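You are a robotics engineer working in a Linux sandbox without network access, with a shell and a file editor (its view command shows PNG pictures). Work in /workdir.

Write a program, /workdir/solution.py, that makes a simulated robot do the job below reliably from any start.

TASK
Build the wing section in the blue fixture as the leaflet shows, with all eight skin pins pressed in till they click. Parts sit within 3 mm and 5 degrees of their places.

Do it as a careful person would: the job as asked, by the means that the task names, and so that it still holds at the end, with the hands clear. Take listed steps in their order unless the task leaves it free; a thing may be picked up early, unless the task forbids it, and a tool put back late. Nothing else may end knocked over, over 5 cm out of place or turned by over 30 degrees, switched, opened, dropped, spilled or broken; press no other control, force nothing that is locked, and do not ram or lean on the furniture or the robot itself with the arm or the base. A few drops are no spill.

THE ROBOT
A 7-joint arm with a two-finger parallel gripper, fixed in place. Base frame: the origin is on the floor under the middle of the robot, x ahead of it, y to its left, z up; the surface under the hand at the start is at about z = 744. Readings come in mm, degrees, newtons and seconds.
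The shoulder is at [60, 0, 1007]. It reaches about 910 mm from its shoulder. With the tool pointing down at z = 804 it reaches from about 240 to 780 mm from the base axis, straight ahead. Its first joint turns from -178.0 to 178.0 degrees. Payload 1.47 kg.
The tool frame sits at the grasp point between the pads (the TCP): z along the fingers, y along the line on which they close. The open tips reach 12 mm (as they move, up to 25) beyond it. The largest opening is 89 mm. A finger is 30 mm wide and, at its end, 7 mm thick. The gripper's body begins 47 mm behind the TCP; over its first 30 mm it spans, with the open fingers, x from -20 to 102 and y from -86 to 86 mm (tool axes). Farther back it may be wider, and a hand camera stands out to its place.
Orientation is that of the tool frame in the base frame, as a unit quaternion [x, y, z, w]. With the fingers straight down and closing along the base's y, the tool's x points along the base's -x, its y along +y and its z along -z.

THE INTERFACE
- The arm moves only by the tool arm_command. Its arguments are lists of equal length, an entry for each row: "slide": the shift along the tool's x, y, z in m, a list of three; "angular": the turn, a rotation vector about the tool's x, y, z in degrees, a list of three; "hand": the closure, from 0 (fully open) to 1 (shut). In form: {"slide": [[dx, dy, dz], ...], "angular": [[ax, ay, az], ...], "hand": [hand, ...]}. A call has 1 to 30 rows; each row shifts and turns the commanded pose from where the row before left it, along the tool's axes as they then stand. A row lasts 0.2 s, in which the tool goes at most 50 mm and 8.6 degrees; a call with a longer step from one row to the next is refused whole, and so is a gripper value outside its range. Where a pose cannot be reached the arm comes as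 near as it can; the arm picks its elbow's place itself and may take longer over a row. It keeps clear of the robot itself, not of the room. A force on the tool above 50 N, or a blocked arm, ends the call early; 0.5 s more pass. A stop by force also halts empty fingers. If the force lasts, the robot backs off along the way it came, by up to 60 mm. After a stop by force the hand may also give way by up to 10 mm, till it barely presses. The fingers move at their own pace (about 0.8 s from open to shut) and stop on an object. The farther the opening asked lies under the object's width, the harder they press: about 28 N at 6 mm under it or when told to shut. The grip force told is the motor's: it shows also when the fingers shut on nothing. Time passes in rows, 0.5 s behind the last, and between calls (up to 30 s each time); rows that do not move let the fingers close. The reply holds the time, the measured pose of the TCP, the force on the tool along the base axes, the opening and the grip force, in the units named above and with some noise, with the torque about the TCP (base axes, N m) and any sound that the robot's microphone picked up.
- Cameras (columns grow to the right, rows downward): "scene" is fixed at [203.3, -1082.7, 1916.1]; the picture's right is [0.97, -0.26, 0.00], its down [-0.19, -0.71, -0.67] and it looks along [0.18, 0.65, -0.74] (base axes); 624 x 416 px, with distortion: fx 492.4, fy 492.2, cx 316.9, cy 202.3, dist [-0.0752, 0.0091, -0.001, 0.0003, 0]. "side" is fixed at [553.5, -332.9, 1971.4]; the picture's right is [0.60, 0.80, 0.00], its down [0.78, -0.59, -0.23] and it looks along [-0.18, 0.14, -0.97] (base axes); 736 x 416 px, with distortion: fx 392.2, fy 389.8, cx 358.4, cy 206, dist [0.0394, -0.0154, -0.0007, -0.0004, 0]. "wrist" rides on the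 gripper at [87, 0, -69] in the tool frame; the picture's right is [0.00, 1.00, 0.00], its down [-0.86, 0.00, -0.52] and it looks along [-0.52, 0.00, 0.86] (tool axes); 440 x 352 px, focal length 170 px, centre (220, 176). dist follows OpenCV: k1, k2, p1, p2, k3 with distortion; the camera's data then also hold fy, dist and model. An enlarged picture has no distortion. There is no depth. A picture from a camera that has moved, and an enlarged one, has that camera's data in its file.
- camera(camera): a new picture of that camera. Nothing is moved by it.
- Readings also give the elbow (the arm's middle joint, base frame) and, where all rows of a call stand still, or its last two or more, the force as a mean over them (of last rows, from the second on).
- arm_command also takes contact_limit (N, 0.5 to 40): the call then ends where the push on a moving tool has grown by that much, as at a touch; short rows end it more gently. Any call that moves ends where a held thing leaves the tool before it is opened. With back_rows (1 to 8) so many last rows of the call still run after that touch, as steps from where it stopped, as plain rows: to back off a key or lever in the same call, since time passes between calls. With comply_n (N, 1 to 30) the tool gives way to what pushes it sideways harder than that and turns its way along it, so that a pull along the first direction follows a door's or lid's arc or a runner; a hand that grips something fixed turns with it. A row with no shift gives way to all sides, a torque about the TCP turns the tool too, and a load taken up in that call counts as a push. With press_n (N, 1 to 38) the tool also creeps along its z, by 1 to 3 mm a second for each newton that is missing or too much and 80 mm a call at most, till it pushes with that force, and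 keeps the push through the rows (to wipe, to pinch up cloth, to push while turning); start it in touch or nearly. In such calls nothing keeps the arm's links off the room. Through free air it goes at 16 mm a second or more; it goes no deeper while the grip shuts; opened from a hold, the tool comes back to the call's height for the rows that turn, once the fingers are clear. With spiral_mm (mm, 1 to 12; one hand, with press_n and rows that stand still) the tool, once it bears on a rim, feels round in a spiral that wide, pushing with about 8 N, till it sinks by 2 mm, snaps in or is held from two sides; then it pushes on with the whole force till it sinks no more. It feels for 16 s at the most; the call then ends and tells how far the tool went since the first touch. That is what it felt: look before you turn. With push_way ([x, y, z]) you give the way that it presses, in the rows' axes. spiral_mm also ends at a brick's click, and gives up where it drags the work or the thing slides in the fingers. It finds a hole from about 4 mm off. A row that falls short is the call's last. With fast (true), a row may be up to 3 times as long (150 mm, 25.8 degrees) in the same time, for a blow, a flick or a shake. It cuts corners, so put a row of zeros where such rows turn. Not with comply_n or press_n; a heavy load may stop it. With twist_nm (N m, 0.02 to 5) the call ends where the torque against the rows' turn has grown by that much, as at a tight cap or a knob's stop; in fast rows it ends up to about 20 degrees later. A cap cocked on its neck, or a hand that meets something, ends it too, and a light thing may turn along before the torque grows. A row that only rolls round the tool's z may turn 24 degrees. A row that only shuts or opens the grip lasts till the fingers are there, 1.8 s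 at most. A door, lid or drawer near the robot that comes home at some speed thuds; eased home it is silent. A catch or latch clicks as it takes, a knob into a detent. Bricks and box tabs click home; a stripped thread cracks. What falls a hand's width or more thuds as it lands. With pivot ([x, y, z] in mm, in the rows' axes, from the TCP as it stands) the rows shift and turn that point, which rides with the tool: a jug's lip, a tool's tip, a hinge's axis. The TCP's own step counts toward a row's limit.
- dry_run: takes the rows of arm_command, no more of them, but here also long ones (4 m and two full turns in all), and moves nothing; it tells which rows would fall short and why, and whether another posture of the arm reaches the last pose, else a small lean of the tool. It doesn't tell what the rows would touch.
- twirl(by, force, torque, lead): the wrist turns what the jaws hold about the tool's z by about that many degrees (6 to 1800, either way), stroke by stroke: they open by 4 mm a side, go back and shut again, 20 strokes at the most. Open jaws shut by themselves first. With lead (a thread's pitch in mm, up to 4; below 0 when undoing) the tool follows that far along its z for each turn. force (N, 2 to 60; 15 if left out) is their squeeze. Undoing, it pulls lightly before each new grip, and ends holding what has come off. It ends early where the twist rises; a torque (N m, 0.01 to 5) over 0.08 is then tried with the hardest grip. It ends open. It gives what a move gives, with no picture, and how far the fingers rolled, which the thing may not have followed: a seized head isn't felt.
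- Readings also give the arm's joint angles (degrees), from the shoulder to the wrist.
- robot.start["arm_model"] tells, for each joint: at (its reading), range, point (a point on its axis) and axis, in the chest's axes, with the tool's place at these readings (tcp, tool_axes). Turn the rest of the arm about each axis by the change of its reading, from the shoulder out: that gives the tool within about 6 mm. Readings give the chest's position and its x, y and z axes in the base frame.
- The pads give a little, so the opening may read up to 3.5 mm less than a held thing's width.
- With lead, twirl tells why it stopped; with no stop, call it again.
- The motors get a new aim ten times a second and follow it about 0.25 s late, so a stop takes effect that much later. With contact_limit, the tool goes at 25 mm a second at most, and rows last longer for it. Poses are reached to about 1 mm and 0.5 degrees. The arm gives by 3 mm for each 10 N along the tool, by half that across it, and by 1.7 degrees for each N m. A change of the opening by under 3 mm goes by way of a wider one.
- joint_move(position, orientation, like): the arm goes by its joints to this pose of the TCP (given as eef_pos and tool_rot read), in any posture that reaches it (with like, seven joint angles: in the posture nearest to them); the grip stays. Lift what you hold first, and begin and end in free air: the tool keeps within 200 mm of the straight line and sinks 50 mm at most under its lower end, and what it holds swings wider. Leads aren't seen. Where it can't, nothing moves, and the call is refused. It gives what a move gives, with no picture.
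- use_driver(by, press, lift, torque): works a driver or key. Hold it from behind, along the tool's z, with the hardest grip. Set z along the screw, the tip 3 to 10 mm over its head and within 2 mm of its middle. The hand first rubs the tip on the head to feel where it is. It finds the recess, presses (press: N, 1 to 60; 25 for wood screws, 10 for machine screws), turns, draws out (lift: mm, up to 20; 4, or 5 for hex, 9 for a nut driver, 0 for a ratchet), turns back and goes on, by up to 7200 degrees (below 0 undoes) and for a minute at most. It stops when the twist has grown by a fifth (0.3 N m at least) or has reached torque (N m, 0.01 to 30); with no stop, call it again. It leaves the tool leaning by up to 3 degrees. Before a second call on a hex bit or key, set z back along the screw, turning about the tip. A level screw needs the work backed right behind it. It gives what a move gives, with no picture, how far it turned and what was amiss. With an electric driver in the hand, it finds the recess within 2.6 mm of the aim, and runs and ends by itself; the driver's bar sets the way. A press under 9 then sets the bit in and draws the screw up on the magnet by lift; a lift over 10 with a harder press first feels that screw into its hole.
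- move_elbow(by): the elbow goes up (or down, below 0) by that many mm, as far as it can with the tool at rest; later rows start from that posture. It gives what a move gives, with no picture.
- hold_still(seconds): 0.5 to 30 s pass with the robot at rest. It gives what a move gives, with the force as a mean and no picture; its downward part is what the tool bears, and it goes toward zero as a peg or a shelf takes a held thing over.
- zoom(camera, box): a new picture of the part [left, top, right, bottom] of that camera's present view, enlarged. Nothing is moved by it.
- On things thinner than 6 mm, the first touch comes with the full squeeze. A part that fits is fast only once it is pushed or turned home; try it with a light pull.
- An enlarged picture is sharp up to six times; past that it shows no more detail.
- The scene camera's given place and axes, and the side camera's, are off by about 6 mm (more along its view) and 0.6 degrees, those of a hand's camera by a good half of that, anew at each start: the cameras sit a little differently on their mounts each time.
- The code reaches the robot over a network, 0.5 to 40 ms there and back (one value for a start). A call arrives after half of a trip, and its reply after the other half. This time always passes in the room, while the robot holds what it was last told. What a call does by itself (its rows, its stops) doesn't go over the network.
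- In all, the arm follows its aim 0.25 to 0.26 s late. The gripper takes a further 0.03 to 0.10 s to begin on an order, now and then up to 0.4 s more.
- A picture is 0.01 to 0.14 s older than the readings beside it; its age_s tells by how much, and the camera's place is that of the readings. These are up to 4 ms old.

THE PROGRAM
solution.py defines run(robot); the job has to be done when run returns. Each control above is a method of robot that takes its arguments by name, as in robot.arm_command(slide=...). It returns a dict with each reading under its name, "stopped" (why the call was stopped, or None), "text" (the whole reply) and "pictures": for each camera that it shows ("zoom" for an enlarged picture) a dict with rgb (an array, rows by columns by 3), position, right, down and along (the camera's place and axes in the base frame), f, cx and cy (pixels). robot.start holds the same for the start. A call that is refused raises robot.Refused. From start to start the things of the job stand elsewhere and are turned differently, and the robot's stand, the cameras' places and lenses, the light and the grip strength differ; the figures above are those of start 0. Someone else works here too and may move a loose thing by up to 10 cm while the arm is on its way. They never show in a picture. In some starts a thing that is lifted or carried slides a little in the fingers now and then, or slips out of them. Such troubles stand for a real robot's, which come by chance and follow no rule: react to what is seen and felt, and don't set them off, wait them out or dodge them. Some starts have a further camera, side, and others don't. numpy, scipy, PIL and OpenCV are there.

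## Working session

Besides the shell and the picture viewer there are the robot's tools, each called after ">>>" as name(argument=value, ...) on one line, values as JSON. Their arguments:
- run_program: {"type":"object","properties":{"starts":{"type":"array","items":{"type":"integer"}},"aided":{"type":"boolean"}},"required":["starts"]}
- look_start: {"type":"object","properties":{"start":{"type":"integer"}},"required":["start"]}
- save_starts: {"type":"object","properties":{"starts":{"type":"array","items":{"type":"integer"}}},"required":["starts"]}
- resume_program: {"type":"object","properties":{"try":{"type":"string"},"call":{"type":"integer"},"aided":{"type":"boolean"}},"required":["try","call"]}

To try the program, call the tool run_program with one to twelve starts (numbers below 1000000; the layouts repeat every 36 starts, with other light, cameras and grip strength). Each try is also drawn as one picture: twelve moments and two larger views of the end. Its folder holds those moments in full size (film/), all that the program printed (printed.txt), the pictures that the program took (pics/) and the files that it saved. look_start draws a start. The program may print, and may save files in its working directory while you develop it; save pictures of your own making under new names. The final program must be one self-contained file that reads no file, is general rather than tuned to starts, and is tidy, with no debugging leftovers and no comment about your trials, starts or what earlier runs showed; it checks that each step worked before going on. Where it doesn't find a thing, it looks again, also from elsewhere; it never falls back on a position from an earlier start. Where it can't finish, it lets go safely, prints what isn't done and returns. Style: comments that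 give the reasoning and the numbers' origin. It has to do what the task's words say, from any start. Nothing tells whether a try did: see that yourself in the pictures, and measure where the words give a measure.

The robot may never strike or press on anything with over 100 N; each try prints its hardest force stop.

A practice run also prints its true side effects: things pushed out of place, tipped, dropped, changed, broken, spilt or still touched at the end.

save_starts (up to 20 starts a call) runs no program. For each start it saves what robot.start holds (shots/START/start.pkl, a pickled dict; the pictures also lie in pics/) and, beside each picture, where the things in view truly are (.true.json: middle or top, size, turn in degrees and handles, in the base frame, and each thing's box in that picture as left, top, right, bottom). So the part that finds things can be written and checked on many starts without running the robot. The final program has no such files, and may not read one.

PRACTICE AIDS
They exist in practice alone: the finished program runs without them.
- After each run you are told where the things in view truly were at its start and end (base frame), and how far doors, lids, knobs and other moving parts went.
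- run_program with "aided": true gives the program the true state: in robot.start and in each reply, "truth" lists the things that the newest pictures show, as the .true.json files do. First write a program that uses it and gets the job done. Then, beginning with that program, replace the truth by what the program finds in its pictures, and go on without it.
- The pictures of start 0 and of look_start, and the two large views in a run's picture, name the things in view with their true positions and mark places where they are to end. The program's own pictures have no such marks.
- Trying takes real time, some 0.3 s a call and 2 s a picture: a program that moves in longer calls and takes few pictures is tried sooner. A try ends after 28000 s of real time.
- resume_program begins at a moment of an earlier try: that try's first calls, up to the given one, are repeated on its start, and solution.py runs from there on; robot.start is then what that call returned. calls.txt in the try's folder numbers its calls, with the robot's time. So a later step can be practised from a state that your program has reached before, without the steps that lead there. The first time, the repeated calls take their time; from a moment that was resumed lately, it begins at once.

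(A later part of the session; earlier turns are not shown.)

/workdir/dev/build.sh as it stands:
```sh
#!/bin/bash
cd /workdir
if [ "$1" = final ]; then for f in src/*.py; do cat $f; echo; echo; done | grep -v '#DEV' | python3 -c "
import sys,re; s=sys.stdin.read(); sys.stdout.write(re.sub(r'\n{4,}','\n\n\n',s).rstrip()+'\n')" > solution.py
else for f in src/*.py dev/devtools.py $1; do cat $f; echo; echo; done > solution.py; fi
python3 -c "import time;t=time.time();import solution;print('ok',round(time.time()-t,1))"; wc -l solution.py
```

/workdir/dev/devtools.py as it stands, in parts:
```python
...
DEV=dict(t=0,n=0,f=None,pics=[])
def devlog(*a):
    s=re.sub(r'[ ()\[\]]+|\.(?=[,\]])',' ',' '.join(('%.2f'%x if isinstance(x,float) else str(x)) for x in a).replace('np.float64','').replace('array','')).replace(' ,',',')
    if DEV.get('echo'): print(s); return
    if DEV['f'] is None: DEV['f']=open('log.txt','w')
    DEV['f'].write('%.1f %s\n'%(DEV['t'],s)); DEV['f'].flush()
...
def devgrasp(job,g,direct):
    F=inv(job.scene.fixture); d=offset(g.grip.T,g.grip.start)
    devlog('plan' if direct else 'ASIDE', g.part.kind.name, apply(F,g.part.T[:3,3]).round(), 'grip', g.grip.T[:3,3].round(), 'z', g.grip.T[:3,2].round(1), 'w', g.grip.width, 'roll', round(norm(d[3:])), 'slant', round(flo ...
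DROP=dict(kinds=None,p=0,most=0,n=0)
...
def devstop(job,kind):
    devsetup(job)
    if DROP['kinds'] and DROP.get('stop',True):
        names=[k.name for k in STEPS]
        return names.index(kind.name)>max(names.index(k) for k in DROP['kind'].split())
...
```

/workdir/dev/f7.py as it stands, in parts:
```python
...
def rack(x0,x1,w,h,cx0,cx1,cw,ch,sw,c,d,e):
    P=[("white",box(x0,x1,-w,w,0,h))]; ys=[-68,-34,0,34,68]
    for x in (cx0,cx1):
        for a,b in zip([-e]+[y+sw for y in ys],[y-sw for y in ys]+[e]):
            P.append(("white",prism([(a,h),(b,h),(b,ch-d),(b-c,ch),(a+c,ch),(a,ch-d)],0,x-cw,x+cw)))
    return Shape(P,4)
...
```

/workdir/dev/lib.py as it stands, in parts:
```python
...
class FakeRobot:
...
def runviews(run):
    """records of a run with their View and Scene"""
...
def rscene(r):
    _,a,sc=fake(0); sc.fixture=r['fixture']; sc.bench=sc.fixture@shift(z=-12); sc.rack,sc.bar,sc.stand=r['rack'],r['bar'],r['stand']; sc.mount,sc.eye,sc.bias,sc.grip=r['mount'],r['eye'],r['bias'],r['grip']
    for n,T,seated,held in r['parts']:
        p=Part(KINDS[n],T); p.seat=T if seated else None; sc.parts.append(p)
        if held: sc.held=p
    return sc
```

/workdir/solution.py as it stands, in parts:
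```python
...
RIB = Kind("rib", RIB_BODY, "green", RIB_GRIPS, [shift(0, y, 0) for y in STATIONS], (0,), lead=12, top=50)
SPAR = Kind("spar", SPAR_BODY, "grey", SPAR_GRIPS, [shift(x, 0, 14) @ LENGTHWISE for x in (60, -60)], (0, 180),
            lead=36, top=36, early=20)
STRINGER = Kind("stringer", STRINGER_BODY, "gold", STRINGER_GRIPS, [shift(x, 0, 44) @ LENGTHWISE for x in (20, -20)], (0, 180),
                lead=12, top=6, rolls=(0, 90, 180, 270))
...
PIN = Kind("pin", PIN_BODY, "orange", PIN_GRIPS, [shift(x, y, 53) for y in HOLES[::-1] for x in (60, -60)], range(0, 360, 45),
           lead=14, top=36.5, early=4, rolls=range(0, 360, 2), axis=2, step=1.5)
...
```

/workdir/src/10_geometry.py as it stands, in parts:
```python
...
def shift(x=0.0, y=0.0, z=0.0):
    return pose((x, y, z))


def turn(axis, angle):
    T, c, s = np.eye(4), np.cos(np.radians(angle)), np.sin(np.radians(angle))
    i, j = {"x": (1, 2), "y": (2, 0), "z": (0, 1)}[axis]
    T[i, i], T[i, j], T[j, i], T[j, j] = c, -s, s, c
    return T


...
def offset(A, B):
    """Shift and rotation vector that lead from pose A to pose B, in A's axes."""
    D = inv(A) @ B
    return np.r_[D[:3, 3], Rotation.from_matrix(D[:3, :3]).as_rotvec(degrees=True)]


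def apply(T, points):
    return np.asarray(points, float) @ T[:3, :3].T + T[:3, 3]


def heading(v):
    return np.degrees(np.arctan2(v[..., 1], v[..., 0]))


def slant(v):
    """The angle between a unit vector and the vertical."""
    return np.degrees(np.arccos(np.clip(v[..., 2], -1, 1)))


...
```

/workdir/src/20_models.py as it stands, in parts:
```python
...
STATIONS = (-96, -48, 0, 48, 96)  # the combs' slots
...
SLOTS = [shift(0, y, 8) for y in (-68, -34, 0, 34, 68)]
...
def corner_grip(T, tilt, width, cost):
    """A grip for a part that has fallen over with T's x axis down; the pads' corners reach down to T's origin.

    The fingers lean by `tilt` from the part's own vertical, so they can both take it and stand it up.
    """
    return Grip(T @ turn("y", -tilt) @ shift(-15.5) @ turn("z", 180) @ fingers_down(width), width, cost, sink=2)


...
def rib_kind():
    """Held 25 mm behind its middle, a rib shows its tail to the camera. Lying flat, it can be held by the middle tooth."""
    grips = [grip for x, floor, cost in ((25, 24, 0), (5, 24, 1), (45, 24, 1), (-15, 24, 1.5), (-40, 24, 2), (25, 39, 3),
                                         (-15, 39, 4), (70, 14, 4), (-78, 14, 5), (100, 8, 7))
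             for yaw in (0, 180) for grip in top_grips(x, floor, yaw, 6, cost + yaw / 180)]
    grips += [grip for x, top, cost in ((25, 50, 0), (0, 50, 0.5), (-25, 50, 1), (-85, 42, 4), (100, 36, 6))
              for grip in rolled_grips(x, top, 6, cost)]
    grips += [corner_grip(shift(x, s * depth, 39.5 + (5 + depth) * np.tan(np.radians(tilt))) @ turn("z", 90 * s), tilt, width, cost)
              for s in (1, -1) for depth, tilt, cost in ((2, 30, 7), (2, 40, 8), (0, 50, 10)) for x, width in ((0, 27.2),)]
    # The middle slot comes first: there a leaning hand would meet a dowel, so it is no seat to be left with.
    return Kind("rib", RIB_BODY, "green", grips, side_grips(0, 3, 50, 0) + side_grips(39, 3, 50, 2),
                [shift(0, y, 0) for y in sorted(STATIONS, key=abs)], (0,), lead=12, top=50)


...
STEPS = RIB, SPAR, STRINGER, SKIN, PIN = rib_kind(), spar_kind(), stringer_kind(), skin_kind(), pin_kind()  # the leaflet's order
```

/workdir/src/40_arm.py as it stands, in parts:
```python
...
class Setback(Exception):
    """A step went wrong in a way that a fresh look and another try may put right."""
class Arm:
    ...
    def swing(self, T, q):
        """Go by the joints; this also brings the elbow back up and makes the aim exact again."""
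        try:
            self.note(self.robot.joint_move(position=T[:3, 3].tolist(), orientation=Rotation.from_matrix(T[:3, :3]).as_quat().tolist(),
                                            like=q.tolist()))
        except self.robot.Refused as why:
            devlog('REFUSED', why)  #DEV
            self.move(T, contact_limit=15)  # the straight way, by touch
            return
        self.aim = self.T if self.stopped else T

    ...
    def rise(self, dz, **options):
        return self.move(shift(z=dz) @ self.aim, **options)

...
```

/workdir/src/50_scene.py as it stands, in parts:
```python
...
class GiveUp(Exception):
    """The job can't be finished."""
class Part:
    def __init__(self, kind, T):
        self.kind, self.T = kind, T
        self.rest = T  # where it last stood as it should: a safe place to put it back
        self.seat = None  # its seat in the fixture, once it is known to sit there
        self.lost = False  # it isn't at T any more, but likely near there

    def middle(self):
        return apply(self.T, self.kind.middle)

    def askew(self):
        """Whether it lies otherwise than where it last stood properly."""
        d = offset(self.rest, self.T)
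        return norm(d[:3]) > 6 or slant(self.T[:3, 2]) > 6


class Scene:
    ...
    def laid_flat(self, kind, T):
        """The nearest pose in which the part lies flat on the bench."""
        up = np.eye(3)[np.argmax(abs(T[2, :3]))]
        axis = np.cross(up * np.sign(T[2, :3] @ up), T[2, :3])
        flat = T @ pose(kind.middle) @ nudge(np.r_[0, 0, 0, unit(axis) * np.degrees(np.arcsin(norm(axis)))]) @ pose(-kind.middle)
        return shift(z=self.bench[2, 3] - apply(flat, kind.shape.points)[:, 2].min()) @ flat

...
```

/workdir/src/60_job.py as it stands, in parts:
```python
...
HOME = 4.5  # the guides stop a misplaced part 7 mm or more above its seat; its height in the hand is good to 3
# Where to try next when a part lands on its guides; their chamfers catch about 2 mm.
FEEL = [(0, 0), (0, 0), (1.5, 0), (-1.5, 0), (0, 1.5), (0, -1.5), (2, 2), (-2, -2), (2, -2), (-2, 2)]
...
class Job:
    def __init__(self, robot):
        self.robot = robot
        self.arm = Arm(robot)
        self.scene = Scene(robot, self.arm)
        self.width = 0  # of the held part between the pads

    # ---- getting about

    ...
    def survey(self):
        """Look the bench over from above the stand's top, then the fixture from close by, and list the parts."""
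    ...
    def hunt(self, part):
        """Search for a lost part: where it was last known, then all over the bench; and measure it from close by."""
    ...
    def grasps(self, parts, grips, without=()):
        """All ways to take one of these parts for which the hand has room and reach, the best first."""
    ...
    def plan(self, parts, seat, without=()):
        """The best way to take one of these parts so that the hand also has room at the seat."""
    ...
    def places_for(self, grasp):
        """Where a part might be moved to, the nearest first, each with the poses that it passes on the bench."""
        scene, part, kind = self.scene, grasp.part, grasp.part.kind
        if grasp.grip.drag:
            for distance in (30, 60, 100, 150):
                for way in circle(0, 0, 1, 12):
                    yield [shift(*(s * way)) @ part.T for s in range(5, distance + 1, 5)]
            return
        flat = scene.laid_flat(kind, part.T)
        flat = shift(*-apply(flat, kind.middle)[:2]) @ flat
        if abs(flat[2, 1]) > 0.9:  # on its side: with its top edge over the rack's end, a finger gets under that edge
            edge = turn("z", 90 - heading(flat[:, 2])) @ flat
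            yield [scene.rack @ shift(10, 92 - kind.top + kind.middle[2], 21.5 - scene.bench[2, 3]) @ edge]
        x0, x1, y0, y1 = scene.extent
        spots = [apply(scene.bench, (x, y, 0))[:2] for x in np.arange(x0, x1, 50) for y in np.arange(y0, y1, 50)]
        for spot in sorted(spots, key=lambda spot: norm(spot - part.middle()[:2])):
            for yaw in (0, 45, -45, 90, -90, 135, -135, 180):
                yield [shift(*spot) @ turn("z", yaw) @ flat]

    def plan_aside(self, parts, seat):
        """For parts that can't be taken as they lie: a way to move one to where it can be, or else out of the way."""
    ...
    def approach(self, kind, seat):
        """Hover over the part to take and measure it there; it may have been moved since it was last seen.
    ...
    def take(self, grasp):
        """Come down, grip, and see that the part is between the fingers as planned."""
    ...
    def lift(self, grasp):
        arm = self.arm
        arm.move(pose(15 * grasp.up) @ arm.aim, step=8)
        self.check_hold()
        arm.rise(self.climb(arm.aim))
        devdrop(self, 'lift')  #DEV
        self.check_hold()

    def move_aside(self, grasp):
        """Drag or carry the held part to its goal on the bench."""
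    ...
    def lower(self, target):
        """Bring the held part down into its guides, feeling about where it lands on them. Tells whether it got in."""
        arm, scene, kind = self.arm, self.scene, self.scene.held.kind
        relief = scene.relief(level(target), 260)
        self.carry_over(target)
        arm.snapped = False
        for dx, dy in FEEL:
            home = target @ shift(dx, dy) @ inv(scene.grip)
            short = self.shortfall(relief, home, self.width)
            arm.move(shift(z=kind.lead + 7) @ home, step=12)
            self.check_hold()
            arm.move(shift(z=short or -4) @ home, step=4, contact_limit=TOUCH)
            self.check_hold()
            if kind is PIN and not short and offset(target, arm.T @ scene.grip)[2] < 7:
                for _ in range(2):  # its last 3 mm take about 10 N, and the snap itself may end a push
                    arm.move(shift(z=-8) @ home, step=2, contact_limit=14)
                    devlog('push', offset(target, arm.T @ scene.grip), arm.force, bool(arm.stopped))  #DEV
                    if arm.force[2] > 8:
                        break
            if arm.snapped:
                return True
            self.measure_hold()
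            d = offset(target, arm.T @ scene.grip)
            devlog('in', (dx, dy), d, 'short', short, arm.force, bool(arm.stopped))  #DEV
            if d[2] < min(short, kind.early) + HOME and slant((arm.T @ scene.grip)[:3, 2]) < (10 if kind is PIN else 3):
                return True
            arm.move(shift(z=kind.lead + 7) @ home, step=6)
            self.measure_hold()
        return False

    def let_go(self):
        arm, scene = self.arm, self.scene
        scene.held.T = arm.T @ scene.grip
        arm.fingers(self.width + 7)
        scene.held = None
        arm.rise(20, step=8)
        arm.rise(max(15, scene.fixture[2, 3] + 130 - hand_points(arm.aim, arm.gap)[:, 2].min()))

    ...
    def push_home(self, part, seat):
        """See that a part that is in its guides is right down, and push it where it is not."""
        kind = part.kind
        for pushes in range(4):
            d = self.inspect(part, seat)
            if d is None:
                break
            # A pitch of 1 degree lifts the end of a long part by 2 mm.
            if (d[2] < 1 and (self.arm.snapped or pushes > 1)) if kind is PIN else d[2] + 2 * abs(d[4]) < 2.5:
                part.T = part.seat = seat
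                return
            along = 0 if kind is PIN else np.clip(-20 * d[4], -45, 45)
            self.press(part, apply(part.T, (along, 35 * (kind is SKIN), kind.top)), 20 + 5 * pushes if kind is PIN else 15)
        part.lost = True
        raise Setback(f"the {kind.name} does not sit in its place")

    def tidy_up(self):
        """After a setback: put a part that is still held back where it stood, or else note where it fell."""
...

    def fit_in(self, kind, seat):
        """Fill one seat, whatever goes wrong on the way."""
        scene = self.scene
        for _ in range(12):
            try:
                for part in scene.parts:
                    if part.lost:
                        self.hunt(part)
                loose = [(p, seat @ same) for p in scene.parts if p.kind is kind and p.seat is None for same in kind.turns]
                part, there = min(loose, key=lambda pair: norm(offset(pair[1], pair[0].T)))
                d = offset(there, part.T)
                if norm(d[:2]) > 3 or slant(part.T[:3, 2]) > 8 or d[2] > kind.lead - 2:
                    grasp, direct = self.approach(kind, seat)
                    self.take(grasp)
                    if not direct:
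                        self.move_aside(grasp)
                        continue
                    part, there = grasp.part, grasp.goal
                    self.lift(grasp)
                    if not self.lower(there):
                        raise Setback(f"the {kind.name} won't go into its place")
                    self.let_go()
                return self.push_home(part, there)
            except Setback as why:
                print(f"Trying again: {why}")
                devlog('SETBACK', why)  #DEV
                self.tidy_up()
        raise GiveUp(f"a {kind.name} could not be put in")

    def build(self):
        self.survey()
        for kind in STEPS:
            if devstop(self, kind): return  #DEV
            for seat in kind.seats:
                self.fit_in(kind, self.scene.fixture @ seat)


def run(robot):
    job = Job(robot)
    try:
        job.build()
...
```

View /workdir/start0/pics/000_scene.png

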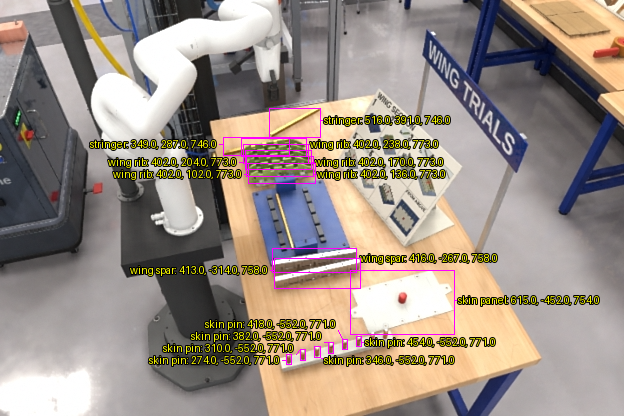

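```bash
cd /workdir; cat > dev/t5.py <<'EOF'
exec(open('dev/lib.py').read())
def rjob(run,k=-1):
    R=runviews(run); sc=rscene(R[k]); job=Job(FakeRobot(0)); sc.arm=job.arm; job.scene=sc; sc.extent=(-202,380,-612,582); return job,sc
def both(job,P,seat):
    t=time.time(); g=job.plan(P,seat); print('plan',round(time.time()-t,1),g and devgrasp(job,g,True))
    t=time.time(); g=job.plan_aside(P,seat); print('aside',round(time.time()-t,1),g and devgrasp(job,g,False)); return g
if __name__=='__main__':
    job,sc=rjob('011_start17')
    part=[p for p in sc.parts if p.kind is RIB and p.seat is None and abs(p.T[2,2])<.5][0]; part.rest=sc.rack@SLOTS[3]
    print([(apply(inv(sc.fixture),p.T[:3,3]).round(),p.seat is not None) for p in sc.parts if p.kind is RIB])
    for p in sc.parts:
        if p.kind is RIB and p is not part: p.seat=p.T
    for g in islice(job.grasps([part],RIB.grips),6): devgrasp(job,g,True)
    for y in STATIONS:
        print(y); both(job,[part],sc.fixture@shift(0,y,0))
    job,sc=rjob('011_start5'); P=[p for p in sc.parts if p.kind is STRINGER and p.T[2,3]<760]; seat=sc.fixture@STRINGER.seats[1]
    both(job,P,seat)
    P=[p for p in sc.parts if p.kind is SPAR][:1]; P[0].seat=None; seat=P[0].T; P[0].T=sc.laid_flat(SPAR,sc.bench@shift(0,-220,7)@turn('x',90))
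    g=both(job,P,seat)
    P[0].T=g.goal; both(job,P,seat)
EOF
python3 dev/t5.py
```

```text
[(array([  0., -96.,   0.]), True), (array([  0., -48.,  -0.]), True), (array([ 0., -0.,  0.]), True), (array([  1., 300.,  13.]), False), (array([ 1., 48.,  1.]), False)]
plan rib 1. 300. 13  grip -0. 26. 54  z 0. -0.6 -0.8 w 27.20 roll 0 slant 50 open 32 cost -1.90
plan rib 1. 300. 13  grip -0. 29. 50  z 0. -0.8 -0.6 w 27.20 roll 0 slant 40 open 32 cost -1.15
-96
plan 0.4 NoneTraceback (most recent call last):
  File "/workdir/dev/t5.py", line 15, in <module>
    print(y); both(job,[part],sc.fixture@shift(0,y,0))
              ~~~~^^^^^^^^^^^^^^^^^^^^^^^^^^^^^^^^^^^^
  File "/workdir/dev/t5.py", line 6, in both
    t=time.time(); g=job.plan_aside(P,seat); print('aside',round(time.time()-t,1),g and devgrasp(job,g,False)); return g
                     ~~~~~~~~~~~~~~^^^^^^^^
  File "/workdir/src/60_job.py", line 232, in plan_aside
    for grasp in islice(self.grasps([part], kind.handles + kind.grips * part.askew()), 4):
                                                           ~~~~~~~~~~~^~~~~~~~~~~~~~
TypeError: can't multiply sequence by non-int of type 'numpy.bool'
```

```bash
cd /workdir; python3 - <<'EOF'
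import re
p='src/60_job.py'; s=open(p).read()
s=s.replace("kind.handles + kind.grips * part.askew()","kind.handles + (kind.grips if part.askew() else [])")
open(p,'w').write(s)
p='src/20_models.py'; s=open(p).read()
s=s.replace("""    grips += [corner_grip(shift(x, s * depth, 39.5 + (5 + depth) * np.tan(np.radians(tilt))) @ turn("z", 90 * s), tilt, width, cost)
              for s in (1, -1) for depth, tilt, cost in ((2, 30, 7), (2, 40, 8), (0, 50, 10)) for x, width in ((0, 27.2),)]""","""    grips += [corner_grip(shift(0, s * depth, 39.5 + (5 + depth) * np.tan(np.radians(tilt))) @ turn("z", 90 * s), tilt, 27.2, cost)
              for s in (1, -1) for depth, tilt, cost in ((2, 30, 7), (2, 40, 8), (0, 50, 10))]""")
open(p,'w').write(s)
EOF
python3 dev/t5.py
```

```text
[(array([  0., -96.,   0.]), True), (array([  0., -48.,  -0.]), True), (array([ 0., -0.,  0.]), True), (array([  1., 300.,  13.]), False), (array([ 1., 48.,  1.]), False)]
plan rib 1. 300. 13  grip -0. 26. 54  z 0. -0.6 -0.8 w 27.20 roll 0 slant 50 open 32 cost -1.90
plan rib 1. 300. 13  grip -0. 29. 50  z 0. -0.8 -0.6 w 27.20 roll 0 slant 40 open 32 cost -1.15
-96
plan 0.5 None
ASIDE rib 1. 300. 13  grip 0. 21. 25  z 0. -1. 0  w 50 roll 0 slant 0 open 64 cost -19.85 carry 8. 307. 12  
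aside 1.0 None
-48
plan 0.5 None
ASIDE rib 1. 300. 13  grip 0. 21. 25  z 0. -1. 0  w 50 roll 0 slant 0 open 64 cost -19.85 carry 8. 307. 12  
aside 0.9 None
0
plan 0.5 None
ASIDE rib 1. 300. 13  grip 0. 21. 25  z 0. -1. 0  w 50 roll 0 slant 0 open 64 cost -19.85 carry 8. 307. 12  
aside 0.8 None
48
plan 0.5 None
ASIDE rib 1. 300. 13  grip 0. 21. 25  z 0. -1. 0  w 50 roll 0 slant 0 open 64 cost -19.85 carry 8. 307. 12  
aside 1.0 None
96
plan 0.5 None
ASIDE rib 1. 300. 13  grip 0. 21. 25  z 0. -1. 0  w 50 roll 0 slant 0 open 64 cost -19.85 carry 8. 307. 12  
aside 0.9 None
plan 0.5 None
ASIDE stringer -3. 366. -6  grip -112. 0. 21  z 0. -0. -1  w 12 roll 0 slant 0 open 26 cost 2.47 drag 12. 392. -6  
aside 0.4 None
plan 0.6 None
aside 10.4 NoneTraceback (most recent call last):
  File "/workdir/dev/t5.py", line 20, in <module>
    P[0].T=g.goal; both(job,P,seat)
           ^^^^^^
AttributeError: 'NoneType' object has no attribute 'goal'
```

```bash
cd /workdir; python3 - <<'EOF'
p='src/60_job.py'; s=open(p).read()
s=s.replace("""        if abs(flat[2, 1]) > 0.9:  # on its side: with its top edge over the rack's end, a finger gets under that edge
            edge = turn("z", 90 - heading(flat[:, 2])) @ flat
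            yield [scene.rack @ shift(10, 92 - kind.top + kind.middle[2], 21.5 - scene.bench[2, 3]) @ edge]
""","""        if abs(flat[2, 1]) > 0.9:  # on its side: across the rack's teeth, a finger gets under its top edge
            across = turn("z", 90 - heading(flat[:, 2])) @ flat
            away = np.sign(offset(scene.rack, scene.fixture)[1]) * -1  # the hand leans away from the fixture
            for edge in (92, 76, 58, 42, 24):
                yield [scene.rack @ shift(10, 0, 21.5) @ turn("z", 90 - 90 * away)
                       @ shift(0, edge - kind.top + kind.middle[2], -scene.bench[2, 3]) @ across]
""")
s=s.replace("away = np.sign(offset(scene.rack, scene.fixture)[1]) * -1","away = -np.sign(offset(scene.rack, scene.fixture)[1])")
open(p,'w').write(s)
EOF
cat >> dev/t5.py <<'EOF'
EOF
python3 dev/t5.py 2>&1 | tail -8
```

```text
aside 0.3 None
plan 0.6 None
ASIDE spar 0. -220. -5  grip 0. 18. 18  z 0. -1. 0  w 36 roll 0 slant 0 open 50 cost -19.90 carry -1. 287. 15  
aside 1.3 None
plan spar -1. 287. 15  grip 36. -0. 45  z -0.5 0. -0.9 w 14 roll 40 slant 56 open 67 cost -3.17
plan 0.4 None
ASIDE spar -1. 287. 15  grip -0. 18. 18  z 0. -1. -0  w 36 roll 0 slant 0 open 50 cost -19.81 carry -1. 287. 15  
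aside 1.0 None
```

```bash
cd /workdir; python3 - <<'EOF'
p='src/60_job.py'; s=open(p).read()
i=s.index("    def fit_in(self, kind, seat):")
s=s[:i]+'''    def fit_in(self, kind, seat):
        """Do the next thing that it takes to fill this seat."""
        scene = self.scene
        for part in scene.parts:
            if part.lost:
                self.hunt(part)
        loose = [(p, seat @ same) for p in scene.parts if p.kind is kind and p.seat is None for same in kind.turns]
        part, there = min(loose, key=lambda pair: norm(offset(pair[1], pair[0].T)))
        d = offset(there, part.T)
        if norm(d[:2]) > 3 or slant(part.T[:3, 2]) > 8 or d[2] > kind.lead - 2:  # none stands in the seat's guides yet
            grasp, direct = self.approach(kind, seat)
            self.take(grasp)
            if not direct:
                return self.move_aside(grasp)
            part, there = grasp.part, grasp.goal
            self.lift(grasp)
            if not self.lower(there):
                if kind is SPAR and len(self.open_seats(SPAR)) == 2:  # till a spar holds them, the ribs can lean
                    self.doubt(RIB)
                raise Setback(f"the {kind.name} won't go into its place")
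            self.let_go()
        self.push_home(part, there)

    def doubt(self, kind):
        """Have the seated parts of this kind inspected again."""
        for part in self.scene.parts:
            if part.kind is kind:
                part.seat = None

    def open_seats(self, kind):
        filled = [part.seat[:3, 3] for part in self.scene.parts if part.kind is kind and part.seat is not None]
        seats = [self.scene.fixture @ seat for seat in kind.seats]
        return [seat for seat in seats if not any(norm(seat[:3, 3] - p) < 5 for p in filled)]

    def build(self):
        """Fill the seats in the leaflet's order. After a setback the layer is checked again before it is covered."""
        self.survey()
        shaken = set()
        for _ in range(MOST_TRIES):
            kind = next((kind for kind in STEPS if self.open_seats(kind) or kind in shaken), None)
            if kind is None:
                return
            if devstop(self, kind): return  #DEV
            if not self.open_seats(kind):
                shaken.remove(kind)
                self.doubt(kind)
            try:
                self.fit_in(kind, self.open_seats(kind)[0])
            except Setback as why:
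                print(f"Trying again: {why}")
                devlog('SETBACK', why)  #DEV
                self.setbacks += 1
                self.tidy_up()
                if self.setbacks > MOST_SETBACKS:
                    raise GiveUp("too much has gone wrong") from why
                shaken.add(kind)
        raise GiveUp("the work makes no headway")

    def leave(self):
        """Put down what is still held, and take the hand up and away from the work."""
        self.tidy_up()
        self.arm.rise(80, contact_limit=15)

    def undone(self):
        seated = [part.kind for part in self.scene.parts if part.seat is not None]
        return [f"{len(kind.seats) - seated.count(kind)} x {kind.name}" for kind in STEPS if seated.count(kind) < len(kind.seats)]


def run(robot):
    job = Job(robot)
    try:
        job.build()
    except (GiveUp, Setback, robot.Refused) as why:
        print(f"Stopping: {why}")
    finally:
        job.leave()
    print("Not in place: " + ", ".join(job.undone()) if job.undone() else "The wing section is built and all eight pins are home.")
'''
s=s.replace("""        self.width = 0  # of the held part between the pads
""","""        self.width = 0  # of the held part between the pads
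        self.setbacks = 0
""")
s=s.replace("""# Where to try next""","""MOST_TRIES, MOST_SETBACKS = 90, 14  # the 18 parts take 18 tries if all goes well
# Where to try next""")
s=s.replace("""            if arm.snapped:
                return True
""","""            if arm.snapped and kind is PIN:
                return True
""")
s=s.replace("""            if (d[2] < 1 and (self.arm.snapped or pushes > 1)) if kind is PIN else d[2] + 2 * abs(d[4]) < 2.5:
                part.T = part.seat = seat
                return
""","""            part.clicked |= self.arm.snapped
            if (d[2] < 1 and (part.clicked or pushes > 1)) if kind is PIN else d[2] + 2 * abs(d[4]) < 2.5:
                part.T = part.seat = part.rest = seat
                self.arm.snapped = False
                return
""")
open(p,'w').write(s)
p='src/50_scene.py'; s=open(p).read()
s=s.replace("""        self.lost = False  # it isn't at T any more, but likely near there
""","""        self.lost = False  # it isn't at T any more, but likely near there
        self.clicked = False  # a pin was heard to snap home
""")
open(p,'w').write(s)
p='src/40_arm.py'; s=open(p).read()
s=s.replace("""        except self.robot.Refused as why:
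            devlog('REFUSED', why)  #DEV
""","""        except self.robot.Refused:
            devlog('REFUSED', T[:3, 3])  #DEV
""")
open(p,'w').write(s)
EOF
cat > dev/x_rib.py <<'EOF'
DROP.update(kinds=['rib'], p=0.4, most=2)
EOF
dev/build.sh dev/x_rib.py
```

```text
ok 1.3
1716 solution.py
```

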